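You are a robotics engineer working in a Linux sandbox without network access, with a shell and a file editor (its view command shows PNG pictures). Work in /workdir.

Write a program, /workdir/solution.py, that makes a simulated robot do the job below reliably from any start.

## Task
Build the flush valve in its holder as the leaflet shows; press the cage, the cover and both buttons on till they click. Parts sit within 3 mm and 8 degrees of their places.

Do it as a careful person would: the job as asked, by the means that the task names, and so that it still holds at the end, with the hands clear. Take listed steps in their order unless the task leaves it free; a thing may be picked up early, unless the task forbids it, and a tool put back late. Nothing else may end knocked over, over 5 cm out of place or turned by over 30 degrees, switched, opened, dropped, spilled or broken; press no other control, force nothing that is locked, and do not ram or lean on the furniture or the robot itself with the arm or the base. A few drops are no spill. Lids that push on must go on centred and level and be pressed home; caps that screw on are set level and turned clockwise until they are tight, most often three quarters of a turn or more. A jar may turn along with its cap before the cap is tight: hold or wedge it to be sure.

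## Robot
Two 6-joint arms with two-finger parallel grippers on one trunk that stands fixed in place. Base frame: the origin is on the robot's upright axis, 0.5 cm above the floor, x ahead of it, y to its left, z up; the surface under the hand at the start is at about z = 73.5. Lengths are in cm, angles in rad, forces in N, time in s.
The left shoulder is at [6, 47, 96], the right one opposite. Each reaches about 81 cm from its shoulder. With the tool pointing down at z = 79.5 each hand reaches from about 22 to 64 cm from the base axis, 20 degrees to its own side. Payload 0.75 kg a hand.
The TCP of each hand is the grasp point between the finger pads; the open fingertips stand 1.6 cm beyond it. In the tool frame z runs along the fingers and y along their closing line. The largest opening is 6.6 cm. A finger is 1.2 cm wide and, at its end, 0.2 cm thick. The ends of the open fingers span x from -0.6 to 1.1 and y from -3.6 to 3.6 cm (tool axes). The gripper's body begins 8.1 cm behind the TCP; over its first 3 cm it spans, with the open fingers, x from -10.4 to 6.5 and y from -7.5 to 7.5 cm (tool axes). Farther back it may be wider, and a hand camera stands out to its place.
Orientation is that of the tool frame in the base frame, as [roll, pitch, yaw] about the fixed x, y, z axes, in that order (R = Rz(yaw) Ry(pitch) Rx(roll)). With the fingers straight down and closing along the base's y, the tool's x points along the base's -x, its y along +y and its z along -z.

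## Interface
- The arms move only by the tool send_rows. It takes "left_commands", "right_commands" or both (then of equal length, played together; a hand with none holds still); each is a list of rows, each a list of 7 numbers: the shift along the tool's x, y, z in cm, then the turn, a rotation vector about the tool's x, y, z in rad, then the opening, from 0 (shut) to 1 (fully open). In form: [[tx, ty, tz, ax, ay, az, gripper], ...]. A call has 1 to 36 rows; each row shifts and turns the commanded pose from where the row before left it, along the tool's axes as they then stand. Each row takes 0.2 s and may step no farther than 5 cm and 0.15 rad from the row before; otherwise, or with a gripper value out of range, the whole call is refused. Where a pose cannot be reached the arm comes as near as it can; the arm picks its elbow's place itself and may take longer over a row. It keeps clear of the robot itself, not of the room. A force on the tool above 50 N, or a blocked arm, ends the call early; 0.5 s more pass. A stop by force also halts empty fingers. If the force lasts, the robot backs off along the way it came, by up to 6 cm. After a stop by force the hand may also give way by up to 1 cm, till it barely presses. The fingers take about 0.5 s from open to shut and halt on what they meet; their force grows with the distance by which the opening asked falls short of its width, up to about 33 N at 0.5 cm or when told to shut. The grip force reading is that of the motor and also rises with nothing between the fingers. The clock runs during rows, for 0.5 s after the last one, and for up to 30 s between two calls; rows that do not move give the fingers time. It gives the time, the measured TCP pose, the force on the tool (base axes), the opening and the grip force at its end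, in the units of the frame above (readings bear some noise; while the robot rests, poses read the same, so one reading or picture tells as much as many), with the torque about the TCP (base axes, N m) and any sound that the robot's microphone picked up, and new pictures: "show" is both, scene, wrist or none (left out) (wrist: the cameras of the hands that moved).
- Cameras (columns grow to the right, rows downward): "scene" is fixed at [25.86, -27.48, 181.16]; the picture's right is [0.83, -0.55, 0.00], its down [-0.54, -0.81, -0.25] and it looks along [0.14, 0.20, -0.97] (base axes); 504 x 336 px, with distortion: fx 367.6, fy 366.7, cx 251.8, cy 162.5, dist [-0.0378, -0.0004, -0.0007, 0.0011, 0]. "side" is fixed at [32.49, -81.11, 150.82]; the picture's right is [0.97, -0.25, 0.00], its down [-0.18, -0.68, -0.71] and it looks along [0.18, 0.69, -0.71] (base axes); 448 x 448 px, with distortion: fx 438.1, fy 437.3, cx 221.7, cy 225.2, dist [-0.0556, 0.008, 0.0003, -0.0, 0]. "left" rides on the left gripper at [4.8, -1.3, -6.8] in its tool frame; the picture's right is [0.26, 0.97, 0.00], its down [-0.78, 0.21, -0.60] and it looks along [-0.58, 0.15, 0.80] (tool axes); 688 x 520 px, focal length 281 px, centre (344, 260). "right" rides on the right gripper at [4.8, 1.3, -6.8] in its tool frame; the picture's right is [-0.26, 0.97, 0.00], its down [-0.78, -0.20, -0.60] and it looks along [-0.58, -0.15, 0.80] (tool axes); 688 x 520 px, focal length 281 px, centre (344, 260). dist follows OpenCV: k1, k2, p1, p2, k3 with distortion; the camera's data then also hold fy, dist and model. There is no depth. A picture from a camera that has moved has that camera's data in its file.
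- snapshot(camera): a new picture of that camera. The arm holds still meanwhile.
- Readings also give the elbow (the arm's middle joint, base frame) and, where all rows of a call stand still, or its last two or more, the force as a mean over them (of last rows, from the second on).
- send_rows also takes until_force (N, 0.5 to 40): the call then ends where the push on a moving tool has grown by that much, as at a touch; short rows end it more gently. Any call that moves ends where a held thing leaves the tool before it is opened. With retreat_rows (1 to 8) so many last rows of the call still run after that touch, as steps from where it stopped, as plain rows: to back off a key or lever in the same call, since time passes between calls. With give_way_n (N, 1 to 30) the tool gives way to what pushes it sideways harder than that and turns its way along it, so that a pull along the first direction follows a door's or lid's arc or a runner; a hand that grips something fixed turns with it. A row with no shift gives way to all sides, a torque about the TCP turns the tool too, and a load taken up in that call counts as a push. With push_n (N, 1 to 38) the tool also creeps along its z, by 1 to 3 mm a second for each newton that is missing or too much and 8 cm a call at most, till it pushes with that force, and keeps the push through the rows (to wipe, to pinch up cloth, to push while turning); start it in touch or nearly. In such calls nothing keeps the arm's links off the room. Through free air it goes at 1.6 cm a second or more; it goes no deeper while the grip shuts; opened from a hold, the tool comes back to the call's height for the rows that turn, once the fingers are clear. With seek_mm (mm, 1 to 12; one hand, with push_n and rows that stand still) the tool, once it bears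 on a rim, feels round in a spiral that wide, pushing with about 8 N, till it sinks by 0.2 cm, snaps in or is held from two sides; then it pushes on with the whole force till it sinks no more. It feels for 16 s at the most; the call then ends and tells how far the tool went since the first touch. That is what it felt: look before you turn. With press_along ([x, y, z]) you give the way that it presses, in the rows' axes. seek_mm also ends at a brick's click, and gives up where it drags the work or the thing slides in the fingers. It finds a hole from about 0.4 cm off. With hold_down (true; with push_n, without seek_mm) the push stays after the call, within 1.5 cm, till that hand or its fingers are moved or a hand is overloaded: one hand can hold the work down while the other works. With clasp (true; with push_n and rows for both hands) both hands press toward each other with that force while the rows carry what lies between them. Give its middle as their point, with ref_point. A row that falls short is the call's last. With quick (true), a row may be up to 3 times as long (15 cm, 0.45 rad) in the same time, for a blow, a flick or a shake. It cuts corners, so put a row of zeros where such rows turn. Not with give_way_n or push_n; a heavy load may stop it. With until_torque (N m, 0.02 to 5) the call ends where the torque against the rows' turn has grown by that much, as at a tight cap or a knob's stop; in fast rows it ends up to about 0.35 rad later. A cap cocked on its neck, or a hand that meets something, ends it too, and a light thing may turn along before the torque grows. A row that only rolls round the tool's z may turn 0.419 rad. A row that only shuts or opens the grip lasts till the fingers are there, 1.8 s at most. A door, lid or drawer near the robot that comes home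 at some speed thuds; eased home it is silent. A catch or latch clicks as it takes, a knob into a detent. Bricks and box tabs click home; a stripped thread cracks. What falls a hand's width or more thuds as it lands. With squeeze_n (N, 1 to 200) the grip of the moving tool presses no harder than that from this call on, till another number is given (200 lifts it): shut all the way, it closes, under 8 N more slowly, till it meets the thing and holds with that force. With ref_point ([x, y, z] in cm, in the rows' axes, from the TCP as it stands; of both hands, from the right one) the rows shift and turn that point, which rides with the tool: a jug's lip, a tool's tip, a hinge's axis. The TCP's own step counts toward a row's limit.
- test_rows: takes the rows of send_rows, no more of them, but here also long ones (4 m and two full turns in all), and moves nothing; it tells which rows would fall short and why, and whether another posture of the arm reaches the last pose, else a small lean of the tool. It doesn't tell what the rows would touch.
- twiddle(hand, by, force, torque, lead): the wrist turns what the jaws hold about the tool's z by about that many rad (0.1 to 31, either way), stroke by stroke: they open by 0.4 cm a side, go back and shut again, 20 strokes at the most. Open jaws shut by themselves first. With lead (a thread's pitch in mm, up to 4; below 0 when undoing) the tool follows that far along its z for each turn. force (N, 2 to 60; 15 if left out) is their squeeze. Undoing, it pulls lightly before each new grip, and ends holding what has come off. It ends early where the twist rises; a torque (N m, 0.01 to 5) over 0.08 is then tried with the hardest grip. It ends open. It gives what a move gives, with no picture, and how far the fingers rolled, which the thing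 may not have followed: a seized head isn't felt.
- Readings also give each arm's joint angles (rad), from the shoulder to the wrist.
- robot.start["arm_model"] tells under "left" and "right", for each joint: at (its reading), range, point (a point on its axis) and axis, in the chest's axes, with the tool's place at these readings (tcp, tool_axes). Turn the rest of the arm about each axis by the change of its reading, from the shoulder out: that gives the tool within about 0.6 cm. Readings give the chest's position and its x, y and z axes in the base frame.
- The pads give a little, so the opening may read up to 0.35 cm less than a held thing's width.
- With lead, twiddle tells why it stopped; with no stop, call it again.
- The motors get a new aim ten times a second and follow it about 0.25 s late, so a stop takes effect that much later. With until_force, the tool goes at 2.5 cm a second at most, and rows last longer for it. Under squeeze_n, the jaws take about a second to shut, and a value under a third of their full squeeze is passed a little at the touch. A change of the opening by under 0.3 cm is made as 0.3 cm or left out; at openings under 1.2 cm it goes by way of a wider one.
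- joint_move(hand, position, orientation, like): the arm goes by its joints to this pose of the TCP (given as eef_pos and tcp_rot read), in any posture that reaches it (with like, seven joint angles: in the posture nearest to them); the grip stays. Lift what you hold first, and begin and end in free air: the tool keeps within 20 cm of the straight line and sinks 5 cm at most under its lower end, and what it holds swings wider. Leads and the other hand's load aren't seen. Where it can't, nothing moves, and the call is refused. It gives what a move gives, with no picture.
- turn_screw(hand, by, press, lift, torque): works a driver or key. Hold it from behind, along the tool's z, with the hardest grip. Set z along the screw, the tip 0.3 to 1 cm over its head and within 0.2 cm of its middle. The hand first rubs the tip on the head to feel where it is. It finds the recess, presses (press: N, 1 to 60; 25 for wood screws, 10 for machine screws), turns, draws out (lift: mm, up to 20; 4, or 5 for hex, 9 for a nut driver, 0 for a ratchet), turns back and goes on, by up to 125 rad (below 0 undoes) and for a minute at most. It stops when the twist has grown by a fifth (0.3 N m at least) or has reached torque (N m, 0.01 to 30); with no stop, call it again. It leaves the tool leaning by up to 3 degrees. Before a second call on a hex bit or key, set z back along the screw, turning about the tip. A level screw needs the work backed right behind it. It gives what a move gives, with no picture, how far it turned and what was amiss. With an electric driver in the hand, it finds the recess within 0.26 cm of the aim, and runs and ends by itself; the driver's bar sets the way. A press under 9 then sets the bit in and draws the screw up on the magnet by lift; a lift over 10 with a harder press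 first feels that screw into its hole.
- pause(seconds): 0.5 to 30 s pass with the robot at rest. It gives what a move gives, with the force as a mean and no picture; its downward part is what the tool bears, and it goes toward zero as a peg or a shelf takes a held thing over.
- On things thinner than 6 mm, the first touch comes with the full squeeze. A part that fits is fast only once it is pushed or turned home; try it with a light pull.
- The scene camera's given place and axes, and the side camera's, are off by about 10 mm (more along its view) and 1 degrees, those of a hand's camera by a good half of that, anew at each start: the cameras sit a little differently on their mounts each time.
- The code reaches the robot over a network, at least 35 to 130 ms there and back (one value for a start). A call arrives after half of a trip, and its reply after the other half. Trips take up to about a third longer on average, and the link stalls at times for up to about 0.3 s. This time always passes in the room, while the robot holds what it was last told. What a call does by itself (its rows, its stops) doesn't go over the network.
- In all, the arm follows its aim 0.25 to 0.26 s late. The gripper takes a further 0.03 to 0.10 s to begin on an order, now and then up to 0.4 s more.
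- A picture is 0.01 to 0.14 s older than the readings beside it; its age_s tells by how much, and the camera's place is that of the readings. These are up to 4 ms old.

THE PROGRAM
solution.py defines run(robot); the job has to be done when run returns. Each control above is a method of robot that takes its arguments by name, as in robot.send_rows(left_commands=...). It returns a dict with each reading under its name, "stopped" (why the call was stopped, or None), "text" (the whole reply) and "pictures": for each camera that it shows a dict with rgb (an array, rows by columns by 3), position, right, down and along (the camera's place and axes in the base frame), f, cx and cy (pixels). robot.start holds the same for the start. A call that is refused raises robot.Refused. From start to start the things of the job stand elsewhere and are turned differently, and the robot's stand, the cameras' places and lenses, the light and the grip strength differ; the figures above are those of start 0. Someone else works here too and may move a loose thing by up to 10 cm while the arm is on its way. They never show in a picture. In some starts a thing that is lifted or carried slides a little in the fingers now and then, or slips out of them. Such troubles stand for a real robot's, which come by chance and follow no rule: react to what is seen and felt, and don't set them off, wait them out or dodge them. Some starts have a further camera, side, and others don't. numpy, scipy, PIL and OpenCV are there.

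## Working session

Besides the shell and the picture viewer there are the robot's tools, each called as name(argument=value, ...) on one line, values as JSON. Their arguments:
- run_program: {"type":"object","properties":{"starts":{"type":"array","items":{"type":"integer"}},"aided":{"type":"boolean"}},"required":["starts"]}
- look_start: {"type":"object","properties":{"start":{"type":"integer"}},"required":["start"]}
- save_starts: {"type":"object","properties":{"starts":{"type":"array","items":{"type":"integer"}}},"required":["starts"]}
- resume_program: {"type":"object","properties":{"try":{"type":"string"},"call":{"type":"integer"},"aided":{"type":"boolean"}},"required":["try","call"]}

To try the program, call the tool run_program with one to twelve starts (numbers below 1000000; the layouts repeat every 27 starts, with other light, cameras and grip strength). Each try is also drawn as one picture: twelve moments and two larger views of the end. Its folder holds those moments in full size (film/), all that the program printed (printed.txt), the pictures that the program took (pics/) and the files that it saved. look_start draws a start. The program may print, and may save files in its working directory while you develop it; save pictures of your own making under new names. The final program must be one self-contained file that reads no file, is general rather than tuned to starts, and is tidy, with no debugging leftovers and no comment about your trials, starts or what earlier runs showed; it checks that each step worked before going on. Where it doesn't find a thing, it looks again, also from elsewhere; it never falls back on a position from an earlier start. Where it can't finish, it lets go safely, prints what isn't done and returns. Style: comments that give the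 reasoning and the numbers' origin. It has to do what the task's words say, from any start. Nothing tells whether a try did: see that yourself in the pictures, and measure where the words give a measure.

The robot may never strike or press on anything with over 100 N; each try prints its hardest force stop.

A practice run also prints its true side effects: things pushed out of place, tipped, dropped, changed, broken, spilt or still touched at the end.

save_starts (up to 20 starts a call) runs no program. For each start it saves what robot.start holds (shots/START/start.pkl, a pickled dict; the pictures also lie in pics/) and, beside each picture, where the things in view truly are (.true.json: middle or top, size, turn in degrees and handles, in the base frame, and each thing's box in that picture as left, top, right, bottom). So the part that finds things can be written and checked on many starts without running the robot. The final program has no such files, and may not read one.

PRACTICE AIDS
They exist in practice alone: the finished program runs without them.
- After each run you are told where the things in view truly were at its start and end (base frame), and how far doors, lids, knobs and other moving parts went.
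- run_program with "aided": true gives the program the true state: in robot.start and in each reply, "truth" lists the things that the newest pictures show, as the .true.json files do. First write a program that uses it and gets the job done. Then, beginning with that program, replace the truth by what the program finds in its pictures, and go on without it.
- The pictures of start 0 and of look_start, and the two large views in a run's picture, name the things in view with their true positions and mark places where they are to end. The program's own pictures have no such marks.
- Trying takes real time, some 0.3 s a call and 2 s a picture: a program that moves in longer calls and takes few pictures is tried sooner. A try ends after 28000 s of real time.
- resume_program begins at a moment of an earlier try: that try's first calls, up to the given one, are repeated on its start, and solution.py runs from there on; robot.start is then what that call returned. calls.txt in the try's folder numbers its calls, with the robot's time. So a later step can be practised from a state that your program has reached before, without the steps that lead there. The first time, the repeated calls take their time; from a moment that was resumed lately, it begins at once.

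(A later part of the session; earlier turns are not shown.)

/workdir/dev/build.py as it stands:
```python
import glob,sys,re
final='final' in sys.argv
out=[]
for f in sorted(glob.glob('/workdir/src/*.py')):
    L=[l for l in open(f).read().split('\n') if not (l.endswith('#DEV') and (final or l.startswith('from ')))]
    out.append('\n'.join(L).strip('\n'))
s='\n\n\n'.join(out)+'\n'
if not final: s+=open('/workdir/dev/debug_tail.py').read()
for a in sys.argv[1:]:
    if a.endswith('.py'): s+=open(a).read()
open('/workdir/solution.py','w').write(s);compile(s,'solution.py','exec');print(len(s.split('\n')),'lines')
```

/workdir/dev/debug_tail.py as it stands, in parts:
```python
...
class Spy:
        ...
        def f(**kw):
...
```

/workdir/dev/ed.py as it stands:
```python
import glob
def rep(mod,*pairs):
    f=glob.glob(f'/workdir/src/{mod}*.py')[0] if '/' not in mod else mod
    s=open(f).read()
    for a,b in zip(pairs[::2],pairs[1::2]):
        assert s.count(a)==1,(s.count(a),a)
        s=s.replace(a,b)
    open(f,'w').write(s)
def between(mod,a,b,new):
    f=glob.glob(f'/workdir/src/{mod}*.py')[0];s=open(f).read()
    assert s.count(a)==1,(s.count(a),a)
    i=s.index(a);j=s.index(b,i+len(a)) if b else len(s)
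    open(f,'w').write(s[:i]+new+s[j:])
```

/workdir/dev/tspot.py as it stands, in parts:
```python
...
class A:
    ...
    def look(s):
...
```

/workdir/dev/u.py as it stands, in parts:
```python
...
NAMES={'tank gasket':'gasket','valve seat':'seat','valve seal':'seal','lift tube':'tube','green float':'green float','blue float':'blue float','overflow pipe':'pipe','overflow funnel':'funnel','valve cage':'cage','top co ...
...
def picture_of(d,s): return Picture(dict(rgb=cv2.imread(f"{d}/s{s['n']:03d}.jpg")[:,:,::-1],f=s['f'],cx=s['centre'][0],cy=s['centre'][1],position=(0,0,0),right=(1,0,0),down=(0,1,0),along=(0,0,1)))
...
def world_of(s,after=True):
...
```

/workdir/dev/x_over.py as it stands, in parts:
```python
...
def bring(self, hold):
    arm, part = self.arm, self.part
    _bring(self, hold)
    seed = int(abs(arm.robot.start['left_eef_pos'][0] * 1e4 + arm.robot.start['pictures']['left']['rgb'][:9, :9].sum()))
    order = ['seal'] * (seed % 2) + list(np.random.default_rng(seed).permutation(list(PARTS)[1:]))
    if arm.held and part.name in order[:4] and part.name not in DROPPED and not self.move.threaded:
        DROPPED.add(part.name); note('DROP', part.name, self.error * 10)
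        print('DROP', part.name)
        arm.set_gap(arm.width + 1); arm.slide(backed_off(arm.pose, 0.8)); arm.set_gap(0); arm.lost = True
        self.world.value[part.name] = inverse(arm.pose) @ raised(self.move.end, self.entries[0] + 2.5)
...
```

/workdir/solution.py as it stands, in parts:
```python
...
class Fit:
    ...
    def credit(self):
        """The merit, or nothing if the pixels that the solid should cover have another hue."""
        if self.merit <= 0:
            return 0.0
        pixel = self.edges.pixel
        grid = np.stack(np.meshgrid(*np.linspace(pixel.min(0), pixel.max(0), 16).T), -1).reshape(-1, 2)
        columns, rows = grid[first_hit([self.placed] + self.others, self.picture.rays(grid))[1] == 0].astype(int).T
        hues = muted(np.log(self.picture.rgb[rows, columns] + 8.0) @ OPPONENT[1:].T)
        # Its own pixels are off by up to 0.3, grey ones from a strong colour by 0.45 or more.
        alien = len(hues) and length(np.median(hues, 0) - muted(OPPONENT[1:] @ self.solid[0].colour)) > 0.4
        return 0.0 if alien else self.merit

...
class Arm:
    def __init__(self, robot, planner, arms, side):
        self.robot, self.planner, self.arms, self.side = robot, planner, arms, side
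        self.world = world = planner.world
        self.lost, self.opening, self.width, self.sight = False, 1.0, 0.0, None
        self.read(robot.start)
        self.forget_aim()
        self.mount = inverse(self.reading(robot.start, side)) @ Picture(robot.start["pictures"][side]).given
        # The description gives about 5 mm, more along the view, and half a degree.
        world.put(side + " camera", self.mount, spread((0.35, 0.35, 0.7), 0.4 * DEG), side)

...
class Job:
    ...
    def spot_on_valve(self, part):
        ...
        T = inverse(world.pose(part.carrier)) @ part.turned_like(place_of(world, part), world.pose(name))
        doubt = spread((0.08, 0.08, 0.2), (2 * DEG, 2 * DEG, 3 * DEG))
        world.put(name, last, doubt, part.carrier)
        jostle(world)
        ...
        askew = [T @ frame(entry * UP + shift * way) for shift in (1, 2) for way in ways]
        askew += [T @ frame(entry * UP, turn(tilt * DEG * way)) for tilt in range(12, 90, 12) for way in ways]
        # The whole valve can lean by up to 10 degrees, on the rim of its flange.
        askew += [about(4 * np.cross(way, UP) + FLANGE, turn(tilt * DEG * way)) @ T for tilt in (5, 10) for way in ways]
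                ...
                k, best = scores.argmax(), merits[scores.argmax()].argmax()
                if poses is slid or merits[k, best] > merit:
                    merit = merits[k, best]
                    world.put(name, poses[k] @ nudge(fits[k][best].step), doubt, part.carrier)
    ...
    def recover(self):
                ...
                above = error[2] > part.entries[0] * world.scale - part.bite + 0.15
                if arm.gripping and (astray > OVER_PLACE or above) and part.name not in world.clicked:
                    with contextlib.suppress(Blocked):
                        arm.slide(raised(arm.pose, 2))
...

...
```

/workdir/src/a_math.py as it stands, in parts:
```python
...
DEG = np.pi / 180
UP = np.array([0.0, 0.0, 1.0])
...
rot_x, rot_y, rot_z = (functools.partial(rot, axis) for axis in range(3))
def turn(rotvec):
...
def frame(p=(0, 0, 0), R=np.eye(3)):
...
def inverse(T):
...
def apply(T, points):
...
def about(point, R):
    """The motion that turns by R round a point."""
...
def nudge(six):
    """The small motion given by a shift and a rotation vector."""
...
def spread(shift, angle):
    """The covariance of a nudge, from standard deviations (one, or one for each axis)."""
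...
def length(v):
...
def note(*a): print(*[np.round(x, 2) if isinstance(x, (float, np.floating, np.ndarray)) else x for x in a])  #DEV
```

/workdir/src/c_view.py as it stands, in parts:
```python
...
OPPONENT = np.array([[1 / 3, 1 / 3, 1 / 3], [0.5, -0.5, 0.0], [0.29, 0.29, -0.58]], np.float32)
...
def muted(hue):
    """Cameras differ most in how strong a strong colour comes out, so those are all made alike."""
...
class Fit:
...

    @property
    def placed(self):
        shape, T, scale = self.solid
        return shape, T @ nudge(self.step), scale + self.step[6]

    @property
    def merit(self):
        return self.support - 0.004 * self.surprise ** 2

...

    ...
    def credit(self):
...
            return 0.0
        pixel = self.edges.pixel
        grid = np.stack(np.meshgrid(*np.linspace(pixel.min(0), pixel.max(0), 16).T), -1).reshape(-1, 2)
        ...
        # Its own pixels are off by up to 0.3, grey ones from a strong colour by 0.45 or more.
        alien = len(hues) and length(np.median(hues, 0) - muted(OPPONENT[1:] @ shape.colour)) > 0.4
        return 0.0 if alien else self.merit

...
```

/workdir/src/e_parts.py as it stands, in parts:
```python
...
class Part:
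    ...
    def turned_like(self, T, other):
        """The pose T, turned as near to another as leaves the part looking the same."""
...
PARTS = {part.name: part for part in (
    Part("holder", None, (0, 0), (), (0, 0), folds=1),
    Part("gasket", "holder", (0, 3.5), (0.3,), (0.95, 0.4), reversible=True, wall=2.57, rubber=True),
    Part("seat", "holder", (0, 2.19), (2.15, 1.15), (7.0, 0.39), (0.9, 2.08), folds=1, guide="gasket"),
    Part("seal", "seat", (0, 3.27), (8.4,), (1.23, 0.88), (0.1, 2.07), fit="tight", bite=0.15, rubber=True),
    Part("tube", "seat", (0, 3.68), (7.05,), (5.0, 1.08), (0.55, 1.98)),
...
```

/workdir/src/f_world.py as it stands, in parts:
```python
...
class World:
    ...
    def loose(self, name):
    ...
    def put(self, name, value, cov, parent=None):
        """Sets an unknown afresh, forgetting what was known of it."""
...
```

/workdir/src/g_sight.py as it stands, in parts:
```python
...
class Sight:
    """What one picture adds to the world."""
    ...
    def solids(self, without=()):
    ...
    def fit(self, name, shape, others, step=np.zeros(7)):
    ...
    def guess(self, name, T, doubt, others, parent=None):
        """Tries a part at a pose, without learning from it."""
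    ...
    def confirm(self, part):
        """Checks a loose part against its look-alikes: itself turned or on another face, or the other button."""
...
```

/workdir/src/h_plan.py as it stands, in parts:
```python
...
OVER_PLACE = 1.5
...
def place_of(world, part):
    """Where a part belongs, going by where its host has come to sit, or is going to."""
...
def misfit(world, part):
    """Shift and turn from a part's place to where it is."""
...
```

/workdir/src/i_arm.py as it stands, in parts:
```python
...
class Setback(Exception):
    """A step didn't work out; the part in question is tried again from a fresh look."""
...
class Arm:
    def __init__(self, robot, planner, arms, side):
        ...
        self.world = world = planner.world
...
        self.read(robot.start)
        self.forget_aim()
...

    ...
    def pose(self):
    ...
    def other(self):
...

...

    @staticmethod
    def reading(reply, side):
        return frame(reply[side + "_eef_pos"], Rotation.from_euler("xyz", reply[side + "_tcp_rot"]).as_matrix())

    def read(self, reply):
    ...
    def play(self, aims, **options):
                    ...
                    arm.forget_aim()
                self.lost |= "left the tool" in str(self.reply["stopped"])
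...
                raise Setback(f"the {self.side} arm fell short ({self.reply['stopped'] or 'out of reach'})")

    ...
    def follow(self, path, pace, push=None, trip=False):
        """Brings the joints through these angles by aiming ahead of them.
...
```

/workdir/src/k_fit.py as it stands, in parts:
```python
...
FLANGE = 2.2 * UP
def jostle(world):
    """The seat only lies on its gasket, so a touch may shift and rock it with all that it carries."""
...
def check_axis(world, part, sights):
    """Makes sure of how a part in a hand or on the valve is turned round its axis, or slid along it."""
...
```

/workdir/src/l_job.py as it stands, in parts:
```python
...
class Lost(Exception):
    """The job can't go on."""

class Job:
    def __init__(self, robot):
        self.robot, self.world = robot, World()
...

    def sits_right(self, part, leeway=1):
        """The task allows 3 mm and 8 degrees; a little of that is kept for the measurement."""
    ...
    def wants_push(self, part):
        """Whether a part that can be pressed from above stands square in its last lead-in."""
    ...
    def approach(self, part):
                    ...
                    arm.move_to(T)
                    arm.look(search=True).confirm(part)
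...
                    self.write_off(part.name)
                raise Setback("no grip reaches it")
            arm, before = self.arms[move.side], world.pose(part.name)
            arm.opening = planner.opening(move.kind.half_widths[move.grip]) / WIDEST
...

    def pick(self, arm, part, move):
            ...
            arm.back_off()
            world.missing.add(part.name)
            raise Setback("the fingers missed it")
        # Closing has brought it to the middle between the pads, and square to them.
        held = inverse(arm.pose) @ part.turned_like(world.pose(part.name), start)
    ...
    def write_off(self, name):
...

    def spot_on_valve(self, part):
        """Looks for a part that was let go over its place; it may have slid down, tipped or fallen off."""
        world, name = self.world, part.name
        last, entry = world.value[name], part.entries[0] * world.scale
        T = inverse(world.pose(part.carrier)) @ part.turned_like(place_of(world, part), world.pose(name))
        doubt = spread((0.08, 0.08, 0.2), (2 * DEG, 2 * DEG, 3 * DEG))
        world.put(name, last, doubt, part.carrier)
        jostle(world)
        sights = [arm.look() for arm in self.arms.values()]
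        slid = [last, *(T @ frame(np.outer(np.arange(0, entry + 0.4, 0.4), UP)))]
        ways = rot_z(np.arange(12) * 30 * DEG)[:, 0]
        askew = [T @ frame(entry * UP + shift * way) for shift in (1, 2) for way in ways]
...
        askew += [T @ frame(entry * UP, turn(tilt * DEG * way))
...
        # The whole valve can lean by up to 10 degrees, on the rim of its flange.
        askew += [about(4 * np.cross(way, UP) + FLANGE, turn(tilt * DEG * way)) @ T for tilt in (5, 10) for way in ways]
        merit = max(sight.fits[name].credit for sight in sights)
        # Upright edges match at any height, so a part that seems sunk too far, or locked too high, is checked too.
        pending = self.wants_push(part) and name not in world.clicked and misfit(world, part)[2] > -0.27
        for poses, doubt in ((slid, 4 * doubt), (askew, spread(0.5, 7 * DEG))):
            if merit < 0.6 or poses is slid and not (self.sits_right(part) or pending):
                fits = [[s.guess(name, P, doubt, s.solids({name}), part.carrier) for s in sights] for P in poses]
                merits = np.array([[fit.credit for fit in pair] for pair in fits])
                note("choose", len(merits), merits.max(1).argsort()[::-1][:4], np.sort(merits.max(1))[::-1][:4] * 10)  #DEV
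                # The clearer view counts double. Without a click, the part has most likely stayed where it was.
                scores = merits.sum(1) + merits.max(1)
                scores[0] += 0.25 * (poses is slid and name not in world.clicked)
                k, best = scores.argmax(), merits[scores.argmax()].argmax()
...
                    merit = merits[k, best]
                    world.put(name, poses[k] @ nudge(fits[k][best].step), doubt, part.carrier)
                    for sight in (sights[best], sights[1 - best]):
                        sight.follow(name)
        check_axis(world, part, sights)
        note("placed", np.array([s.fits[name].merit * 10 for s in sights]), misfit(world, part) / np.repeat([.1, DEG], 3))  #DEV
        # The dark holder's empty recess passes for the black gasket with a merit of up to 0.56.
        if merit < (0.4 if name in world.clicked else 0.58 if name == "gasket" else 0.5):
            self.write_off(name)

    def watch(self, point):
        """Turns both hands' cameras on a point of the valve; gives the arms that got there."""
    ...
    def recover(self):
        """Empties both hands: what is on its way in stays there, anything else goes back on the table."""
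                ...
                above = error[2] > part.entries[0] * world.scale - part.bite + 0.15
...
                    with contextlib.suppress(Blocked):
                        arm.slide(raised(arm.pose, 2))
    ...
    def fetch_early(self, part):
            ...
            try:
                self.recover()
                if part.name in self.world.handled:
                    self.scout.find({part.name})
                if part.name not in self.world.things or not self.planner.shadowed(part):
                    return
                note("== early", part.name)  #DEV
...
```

```bash
cd /workdir && cat > /tmp/e.py <<'EOF'
from ed import *
rep('l_job', '''        askew += [T @ frame(entry * UP, turn(tilt * DEG * way)) for tilt in range(12, 90, 12) for way in ways]
''','''        # Rubber clings to a lead-in at tilts at which a hard part falls off.
        askew += [T @ frame(entry * UP, turn(tilt * DEG * way))
                  for tilt in range(12, 80 if part.rubber else 40, 12) for way in ways]
''',
'''                merits = np.array([[fit.credit for fit in pair] for pair in fits])
''','''                merits = np.array([[fit.credit for fit in pair] for pair in fits])
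''',
'''                if poses is slid or merits[k, best] > merit:
''','''                # Among so many askew poses one may match by chance; the right one gives 0.7 or more.
                if poses is slid or merits[k, best] > 0.63:
''',
'''                    arm.look(search=True).confirm(part)
                raise Setback("no grip reaches it")
''','''                    arm.look(search=True).confirm(part)
                if not world.loose(part.name) and part.name not in world.clicked:
                    # It may only seem to be on the valve, so the table is searched first.
                    self.write_off(part.name)
                raise Setback("no grip reaches it")
''',
'''                if arm.gripping and (astray > OVER_PLACE or above) and part.name not in world.clicked:
''','''                free = arm.gripping and not arm.jammed and part.name not in world.clicked
                if free and (astray > OVER_PLACE or above):
''',
'''                self.recover()
                if part.name in self.world.missing and not self.world.loose(part.name):
''','''                self.recover()
                if any(arm.jammed for arm in self.arms.values()):
                    raise Lost("an arm keeps running into something")
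                if part.name in self.world.missing and not self.world.loose(part.name):
''')
rep('c_view', '''        """The merit, or nothing if the pixels that the solid should cover have another hue."""
        if self.merit <= 0:
            return 0.0
''','''        """The merit, or nothing if the solid has come to lie on a look-alike, or on pixels of another hue."""
        shape, T, _ = self.placed
        twins = [apply(P, other.middle) for other, P, _ in self.others if np.all(other.colour == shape.colour)]
        # Even side by side, the two buttons' middles are 1.9 cm apart.
        if self.merit <= 0 or any(length(apply(T, shape.middle) - twin) < 1.2 for twin in twins):
            return 0.0
''', 'muted(OPPONENT[1:] @ self.solid[0].colour)','muted(OPPONENT[1:] @ shape.colour)')
rep('i_arm', '''        self.lost, self.opening, self.width, self.sight = False, 1.0, 0.0, None
''','''        self.lost, self.opening, self.width, self.sight, self.force_stops = False, 1.0, 0.0, None, 0
''',
'''    @staticmethod
    def reading(reply, side):
''','''    @property
    def jammed(self):
        """After a second stop by force, the room can't be as it is believed to be."""
        return self.force_stops > 1

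    @staticmethod
    def reading(reply, side):
''',
'''                self.lost |= "left the tool" in str(self.reply["stopped"])
''','''                self.lost |= "left the tool" in str(self.reply["stopped"])
                self.force_stops += "passed its limit" in str(self.reply["stopped"])
''')
EOF
dev/py /tmp/e.py; sed -i 's/^mont(/if 0: mont(/' dev/tspot.py
t(){ echo "$1 $2: $(dev/py dev/tspot.py 049_start$1 "$2" $3 | tail -3 | tr '\n' ' ' | tr -s ' ' | cut -c1-190)"; }
(t 483 "small button" 214; t 485 "big button" 181; t 482 pipe 152; t 481 "green float" 101; t 471 "green float" 99) > /tmp/o1 & (t 490 cage 104; t 489 cover 155; t 482 cage 120; t 487 "big button" 158;  t 485 seal 68) > /tmp/o2; wait; cat /tmp/o1 /tmp/o2
```

```text
483 small button: choose 84 [12 51 77 16] [6.88 6.65 6.51 6.42] placed [4.9 6.73] [22.18 -1.06 12.73 -5.97 -9.94 4.11] 8.610466718673706 set() 
485 big button: choose 84 [18 81 17 15] [6.29 6.2 6.11 5.84] placed [2.82 5.19] [ -2.86 3.33 37.17 3.29 -11. -7.48] 7.964173078536987 {'big button'} 
482 pipe: choose 84 [ 3 1 11 19] [6.01 5.91 5.77 5.72] placed [3.93 6.18] [ -2.44 2.67 -24.1 -0.67 7.75 0.05] 7.828935146331787 set() 
481 green float: choose 84 [52 83 81 82] [2.69 0. 0. 0. ] placed [0. 0.] [ 34.18 205.88 -35.56 -0.35 1.72 0.01] 7.1499645709991455 {'green float'} 
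471 green float: choose 84 [54 36 37 56] [5.96 5.61 5.38 5.17] placed [4.57 1.73] [-1.04 7.92 40.65 12.56 -0.03 0. ] 6.269358158111572 {'green float'} 
490 cage: choose 84 [48 21 59 7] [7.88 4.95 4.65 4.4 ] placed [8.07 0. ] [ 0.2 -1.16 60.44 37.78 5.24 -4.47] 9.100273847579956 set() 
489 cover: choose 84 [26 38 39 27] [6.71 6.57 6.51 6.47] placed [4.93 4.55] [ -4.53 2.16 20.66 0.68 -11.72 -5.2 ] 10.88524842262268 set() 
482 cage: choose 84 [64 72 63 65] [6.5 6.46 6.46 6.4 ] placed [0. 6.7] [ 1.78 0.19 0.84 0.16 -2.85 9.46] 10.640933513641357 set() 
487 big button: choose 84 [67 68 40 39] [7.77 7.57 7.56 7.56] placed [6.78 7.74] [ -6.58 -4.58 0.12 -0.5 -15.42 0. ] 8.14848518371582 set() 
485 seal: choose 120 [46 58 36 47] [7.97 7.77 7.07 7.04] placed [0. 8.07] [ 2.85 1.05 76.42 16.14 19.74 -2.83] 4.500088691711426 set() 
```

```bash
cd /workdir && cat > dev/both.py <<'EOF'
from u import *
from g_sight import *
import re
out=collections.defaultdict(list);bad=[]
for d in sorted(sum([glob.glob(f'/workdir/runs/{r}*') for r in sys.argv[1:]],[])):
    S,C=pickle.load(open(d+'/log.pkl','rb'));last=[]
    for l in open(d+'/log.txt'):
        w=l.split()
        if len(w)<2: continue
        if w[1]=='==': part=' '.join(w[2:])
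        if w[1].startswith('#'): last.append(int(w[1][1:]))
        if w[1]=='placed' and part in PARTS and last[-1]+1<len(S):
            nx=world_of(S[last[-1]+1],False)
            if nx.parent[part]!=PARTS[part].carrier: continue
            F=[]
            for n in last[-2:]:
                wd=world_of(S[n]);g=Sight(wd,picture_of(d,S[n]),S[n]['camera'].split()[0])
                F.append(g.guess(part,nx.value[part],spread(.2,3*DEG),g.solids({part}),nx.parent[part]))
            m=np.array([f.credit for f in F]);a=np.array([f.amount for f in F])
            tr={NAMES.get(k,k):t for k,t in S[last[-1]]['truth'].items()}
            t=np.array(tr[part]['centre'])-tr['gasket']['centre']
            row=(round(float(m@a/a.sum()),2),d[-3:],last[-2],*[f'{x:.2f}/{y:.0f}' for x,y in zip(m,a)])
            if t[2]<-1 or length(t[:2])>7: bad.append((part,*row))
            else: out[part].append(row)
for k,v in out.items():
    v.sort();print(k,len(v),v[len(v)//2][0],*v[:3])
print(*bad,sep='\n')
EOF
dev/py dev/both.py 045 046 047 049 | tr -d "',"
```

```text
gasket 49 0.74 (0.55 448 41 0.44/162 0.69/118) (0.59 444 41 0.50/167 0.75/91) (0.59 463 88 0.68/66 0.00/10)
seat 41 0.76 (0.69 448 58 0.70/522 0.68/245) (0.7 443 58 0.71/514 0.69/283) (0.71 454 61 0.70/480 0.72/297)
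seal 66 0.8 (0.54 482 76 0.44/99 0.72/56) (0.56 484 77 0.49/103 0.72/47) (0.61 490 60 0.43/85 0.81/76)
tube 39 0.75 (0.62 448 98 0.52/180 0.77/117) (0.63 457 117 0.60/181 0.68/99) (0.64 442 84 0.57/179 0.77/99)
green float 40 0.8 (0.72 471 99 0.75/198 0.66/100) (0.73 447 97 0.72/129 0.75/79) (0.73 448 111 0.76/139 0.70/111)
blue float 38 0.8 (0.72 442 110 0.73/154 0.72/101) (0.75 443 119 0.75/169 0.75/99) (0.76 448 124 0.77/161 0.74/99)
cage 50 0.72 (0.62 457 165 0.64/138 0.62/324) (0.62 481 147 0.62/125 0.63/253) (0.64 442 142 0.63/264 0.66/187)
pipe 41 0.77 (0.66 460 163 0.66/92 0.66/134) (0.67 448 162 0.66/80 0.68/129) (0.67 465 164 0.71/90 0.64/135)
cover 44 0.73 (0.64 443 189 0.63/281 0.67/148) (0.64 489 155 0.70/236 0.47/95) (0.67 455 187 0.65/273 0.69/182)
funnel 36 0.9 (0.84 453 192 0.82/187 0.89/91) (0.85 490 160 0.89/93 0.83/191) (0.86 452 213 0.88/92 0.84/193)
big button 46 0.76 (0.57 435 246 0.47/172 0.71/108) (0.66 440 258 0.57/169 0.78/120) (0.67 444 211 0.66/231 0.69/74)
small button 41 0.76 (0.67 440 284 0.65/148 0.72/56) (0.68 443 274 0.66/204 0.76/51) (0.69 444 228 0.67/180 0.77/60)
(green float 0.0 481 101 0.00/40 0.00/143)
(pipe 0.42 482 140 0.37/97 0.61/23)
(pipe 0.44 482 146 0.23/69 0.71/54)
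(pipe 0.25 482 152 0.31/47 0.00/11)
(small button 0.0 483 214 0.00/58 0.00/39)
(big button 0.43 485 177 0.40/254 0.58/58)
(big button 0.63 485 181 0.60/63 0.66/55)
```

```bash
cd /workdir && cat > /tmp/e.py <<'EOF'
from ed import *
import re
p='/workdir/src/l_job.py';s=open(p).read()
a=s.index('    def spot_on_valve(self, part):');b=s.index('    def watch(self, point):')
s=s[:a]+'''    def spot_on_valve(self, part):
        """Looks for a part that was let go over its place; it may have slid down, tipped or fallen off."""
        world, name = self.world, part.name
        last, entry, clicked = world.value[name], part.entries[0] * world.scale, name in world.clicked
        T = inverse(world.pose(part.carrier)) @ part.turned_like(place_of(world, part), world.pose(name))
        doubt = spread((0.08, 0.08, 0.2), (2 * DEG, 2 * DEG, 3 * DEG))
        world.put(name, last, doubt, part.carrier)
        jostle(world)
        sights = [arm.look() for arm in self.arms.values()]

        def tried_at(pose, doubt):
            return [sight.guess(name, pose, doubt, sight.solids({name}), part.carrier) for sight in sights]

        slid = [last, *(T @ frame(np.outer(np.arange(0, entry + 0.4, 0.4), UP)))]
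        merit = max(sight.fits[name].credit for sight in sights)
        # Upright edges match at any height, so a part that seems sunk too far, or locked too high, is checked too.
        pending = self.wants_push(part) and not clicked and misfit(world, part)[2] > -0.27
        for poses, doubt in ((slid, 4 * doubt), (askew_poses(part, T, entry), spread(0.5, 7 * DEG))):
            if merit < 0.6 or poses is slid and not (self.sits_right(part) or pending):
                fits = [tried_at(pose, doubt) for pose in poses]
                merits = np.array([[fit.credit for fit in pair] for pair in fits])
                note("choose", len(merits), merits.max(1).argsort()[::-1][:4], np.sort(merits.max(1))[::-1][:4] * 10)  #DEV
                # The clearer view counts double. Without a click, the part has most likely stayed where it was.
                scores = merits.sum(1) + merits.max(1)
                scores[0] += 0.25 * (poses is slid and not clicked)
                k, best = scores.argmax(), merits[scores.argmax()].argmax()
                # Among so many askew poses one may match by chance; the right one gives about 0.7 or more.
                if poses is slid or merits[k, best] > 0.63:
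                    merit = merits[k, best]
                    world.put(name, poses[k] @ nudge(fits[k][best].step), doubt, part.carrier)
                    for sight in (sights[best], sights[1 - best]):
                        sight.follow(name)
        check_axis(world, part, sights)
        # One view of a few edges is easily fooled; both together give the right pose 0.55 or more.
        pair = tried_at(world.value[name], spread(0.2, 3 * DEG))
        together = np.average([fit.credit for fit in pair], weights=[1 + fit.amount for fit in pair])
        note("placed", np.array([s.fits[name].merit * 10 for s in sights]), misfit(world, part) / np.repeat([.1, DEG], 3), together)  #DEV
        # The dark holder's empty recess passes for the black gasket with a merit of up to 0.56.
        doubtful = merit < (0.58 if name == "gasket" else 0.5) or together < 0.48
        if merit < 0.4 or doubtful and not clicked:
            self.write_off(name)

'''+s[b:]
s=s.replace('''class Job:
''','''def askew_poses(part, place, entry):
    """The ways in which a part may hang on its first lead-in, which is that high over its place."""
    ways = rot_z(np.arange(12) * 30 * DEG)[:, 0]
    # A short ring can hang on the tip of its rod at a tilt at which other parts fall off.
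    tilts = np.arange(12, 80 if part.shape.height < 3 < entry else 40, 12) * DEG
    poses = [place @ frame(entry * UP + shift * way) for shift in (1, 2) for way in ways]
    poses += [place @ frame(entry * UP, turn(tilt * way)) for tilt in tilts for way in ways]
    # The whole valve can lean by up to 10 degrees, on the rim of its flange.
    return poses + [about(4 * np.cross(way, UP) + FLANGE, turn(tilt * DEG * way)) @ place
                    for tilt in (5, 10) for way in ways]


class Job:
''',1)
open(p,'w').write(s)
rep('l_job','''                if not world.loose(part.name) and part.name not in world.clicked:
''','''                if not world.loose(part.name):
''','''            world.missing.add(part.name)
            raise Setback("the fingers missed it")
''','''            self.write_off(part.name)
            raise Setback("the fingers missed it")
''','80 if part.shape.height < 3 < entry else 40','80 if part.shape.height < 3 < part.entries[0] else 40')
EOF
dev/py /tmp/e.py; grep -n "def hand_over" -A14 src/f_world.py; grep -n "def look" -A12 src/i_arm.py
t(){ echo "$1 $2: $(dev/py dev/tspot.py 049_start$1 "$2" $3 2>&1| tail -2 | tr '\n' ' ' | tr -s ' ' | cut -c1-190)"; }
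(t 483 "small button" 214; t 485 "big button" 177; t 482 pipe 140;  t 471 "green float" 99) > /tmp/o1 & (t 490 cage 104; t 489 cover 155; t 482 cage 120; t 485 seal 68) > /tmp/o2; wait; cat /tmp/o1 /tmp/o2
```

```text
106:    def hand_over(self, name, parent):
107-        """Lets a thing ride on another parent from now on, where it is."""
108-        (T, J), (P, K) = self.locate(name), self.locate(parent)
109-        self.value[name], self.parent[name] = inverse(P) @ T, parent
110-        change = np.eye(len(self.cov))
111-        change[self.slot[name]] = J - adjoint(inverse(T) @ P) @ K
112-        self.cov = change @ self.cov @ change.T
113-
114-    def relabel(self, name, motion):
115-        """Swaps a part's frame for another in which the part looks the same."""
116-        self.value[name] = self.value[name] @ motion
117-        slot, A = self.slot[name], adjoint(inverse(motion))
118-        self.cov[slot] = A @ self.cov[slot]
119-        self.cov[:, slot] = self.cov[:, slot] @ A.T
120-
192:    def look(self, search=False, fingers=False):
193-        """Takes a picture and learns what it can from it."""
194-        picture = Picture(self.robot.snapshot(camera=self.side)["pictures"][self.side])
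195-        # The arm creeps on for a moment after a move; the picture's own place is the newest reading.
196-        tool = inverse(SHOULDER[self.side]) @ picture.given @ inverse(self.mount)
197-        self.world.read_arm(self.side, joints_for(tool), self.gap)
198-        self.sight = Sight(self.world, picture, self.side)
199-        self.sight.read(search, fingers)
200-        return self.sight
201-
202-    def check_hold(self, shift, angle):
203-        """Sees how the held part sits; it may have slid between the pads and pivoted round their closing line.
204-
483 small button: placed [4.9 6.73] [22.18 -1.06 12.73 -5.97 -9.94 4.11] 0.44 8.513369798660278 {'small button'} 
485 big button: placed [4.79 8.28] [ 10.73 5.28 -11.97 -28.82 -3.51 17.29] 0.64 10.000304937362671 set() 
482 pipe: placed [2.13 6.29] [-1.12 -0.5 7.09 3.41 -4.79 0.14] 0.45 1.1590142250061035 {'pipe'} 
471 green float: placed [7.62 6.7 ] [ 0.1 2.27 52.92 -50.32 -17.11 -8.12] 0.73 10.133002042770386 set() 
490 cage: placed [8.07 0. ] [ 0.2 -1.16 60.44 37.78 5.24 -4.47] 0.81 8.331539869308472 set() 
489 cover: placed [4.93 4.55] [ -4.53 2.16 20.66 0.68 -11.72 -5.2 ] 0.45 11.561969757080078 {'cover'} 
482 cage: placed [0. 6.7] [ 1.78 0.19 0.84 0.16 -2.85 9.46] 0.67 10.875049591064453 set() 
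485 seal: placed [0. 8.07] [ 2.85 1.05 76.42 16.14 19.74 -2.83] 0.8 4.574687957763672 set() 
```

```bash
cd /workdir && cat > /tmp/e.py <<'EOF'
from ed import *
rep('l_job','''                # Among so many askew poses one may match by chance; the right one gives about 0.7 or more.
                if poses is slid or merits[k, best] > 0.63:
''','''                if poses is slid or merits[k, best] > merit:
''','''or together < 0.48
''','''or together < 0.48 or misfit(world, part)[2] < -0.7
''')
EOF
dev/py /tmp/e.py
t(){ echo "$1 $2: $(dev/py dev/tspot.py 049_start$1 "$2" $3 2>&1| tail -2 | tr '\n' ' ' | tr -s ' ' | cut -c1-190)"; }
(t 485 "big button" 181; t 485 "big button" 177; t 482 pipe 152 ) > /tmp/o1 & (t 489 cover 155; t 482 pipe 146; t 483 cover 152) > /tmp/o2; wait; cat /tmp/o1 /tmp/o2
sed -i "s/order = \['seal'\] \* (seed % 2) + list(np.random.default_rng(seed).permutation(list(PARTS)\[1:\]))/order = list(np.random.default_rng(seed).permutation(['pipe', 'cover', 'big button', 'small button', 'small button', 'cage', 'tube']))/; s/order\[:4\]/order[:3]/" dev/x_over.py; python3 dev/build.py dev/x_over.py
```

```text
485 big button: placed [2.82 6.67] [-29.09 0.34 19.13 1.13 -3.69 3.5 ] 0.5 8.362152099609375 set() 
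485 big button: placed [4.79 8.28] [ 10.73 5.28 -11.97 -28.82 -3.51 17.29] 0.64 9.134187698364258 {'big button'} 
482 pipe: placed [5.6 6.18] [ 11.83 -11.24 41.62 5.23 3.86 -0.18] 0.54 7.887681245803833 set() 
489 cover: placed [4.93 4.55] [ -4.53 2.16 20.66 0.68 -11.72 -5.2 ] 0.45 11.779013633728027 {'cover'} 
482 pipe: placed [2.54 7.15] [ 1.37 0.87 -18.58 0.46 1.31 -0.01] 0.49 1.7806873321533203 {'pipe'} 
483 cover: placed [7.88 6.58] [ 1.24 0.59 8.78 1.72 -19.59 -2.74] 0.73 10.691990375518799 set() 
2745 lines
```

```bash
cd /workdir && cat > /tmp/e.py <<'EOF'
from ed import *
rep('l_job','''        merit = max(sight.fits[name].credit for sight in sights)
''','''        merit, enough = max(sight.fits[name].credit for sight in sights), 0.48
''','''                    merit = merits[k, best]
''','''                    # Among so many askew poses, one may well match fairly by chance.
                    merit, enough = merits[k, best], enough if poses is slid else 0.58
''','together < 0.48 or','together < enough or')
EOF
dev/py /tmp/e.py; python3 dev/build.py dev/x_over.py; dev/py dev/tspot.py 049_start482 pipe 152 | tail -2; tail -14 solution.py
```

```text
2746 lines
placed [5.6  6.18] [ 11.83 -11.24  41.62   5.23   3.86  -0.18] 0.54
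7.423004865646362 {'pipe'}
# lets some parts fall when they have been brought over their place
_bring = Fitting.bring
DROPPED = set()
def bring(self, hold):
    arm, part = self.arm, self.part
    _bring(self, hold)
    seed = int(abs(arm.robot.start['left_eef_pos'][0] * 1e4 + arm.robot.start['pictures']['left']['rgb'][:9, :9].sum()))
    order = list(np.random.default_rng(seed).permutation(['pipe', 'cover', 'big button', 'small button', 'small button', 'cage', 'tube']))
    if arm.held and part.name in order[:3] and part.name not in DROPPED and not self.move.threaded:
        DROPPED.add(part.name); note('DROP', part.name, self.error * 10)
        print('DROP', part.name)
        arm.set_gap(arm.width + 1); arm.slide(backed_off(arm.pose, 0.8)); arm.set_gap(0); arm.lost = True
        self.world.value[part.name] = inverse(arm.pose) @ raised(self.move.end, self.entries[0] + 2.5)
Fitting.bring = bring
```

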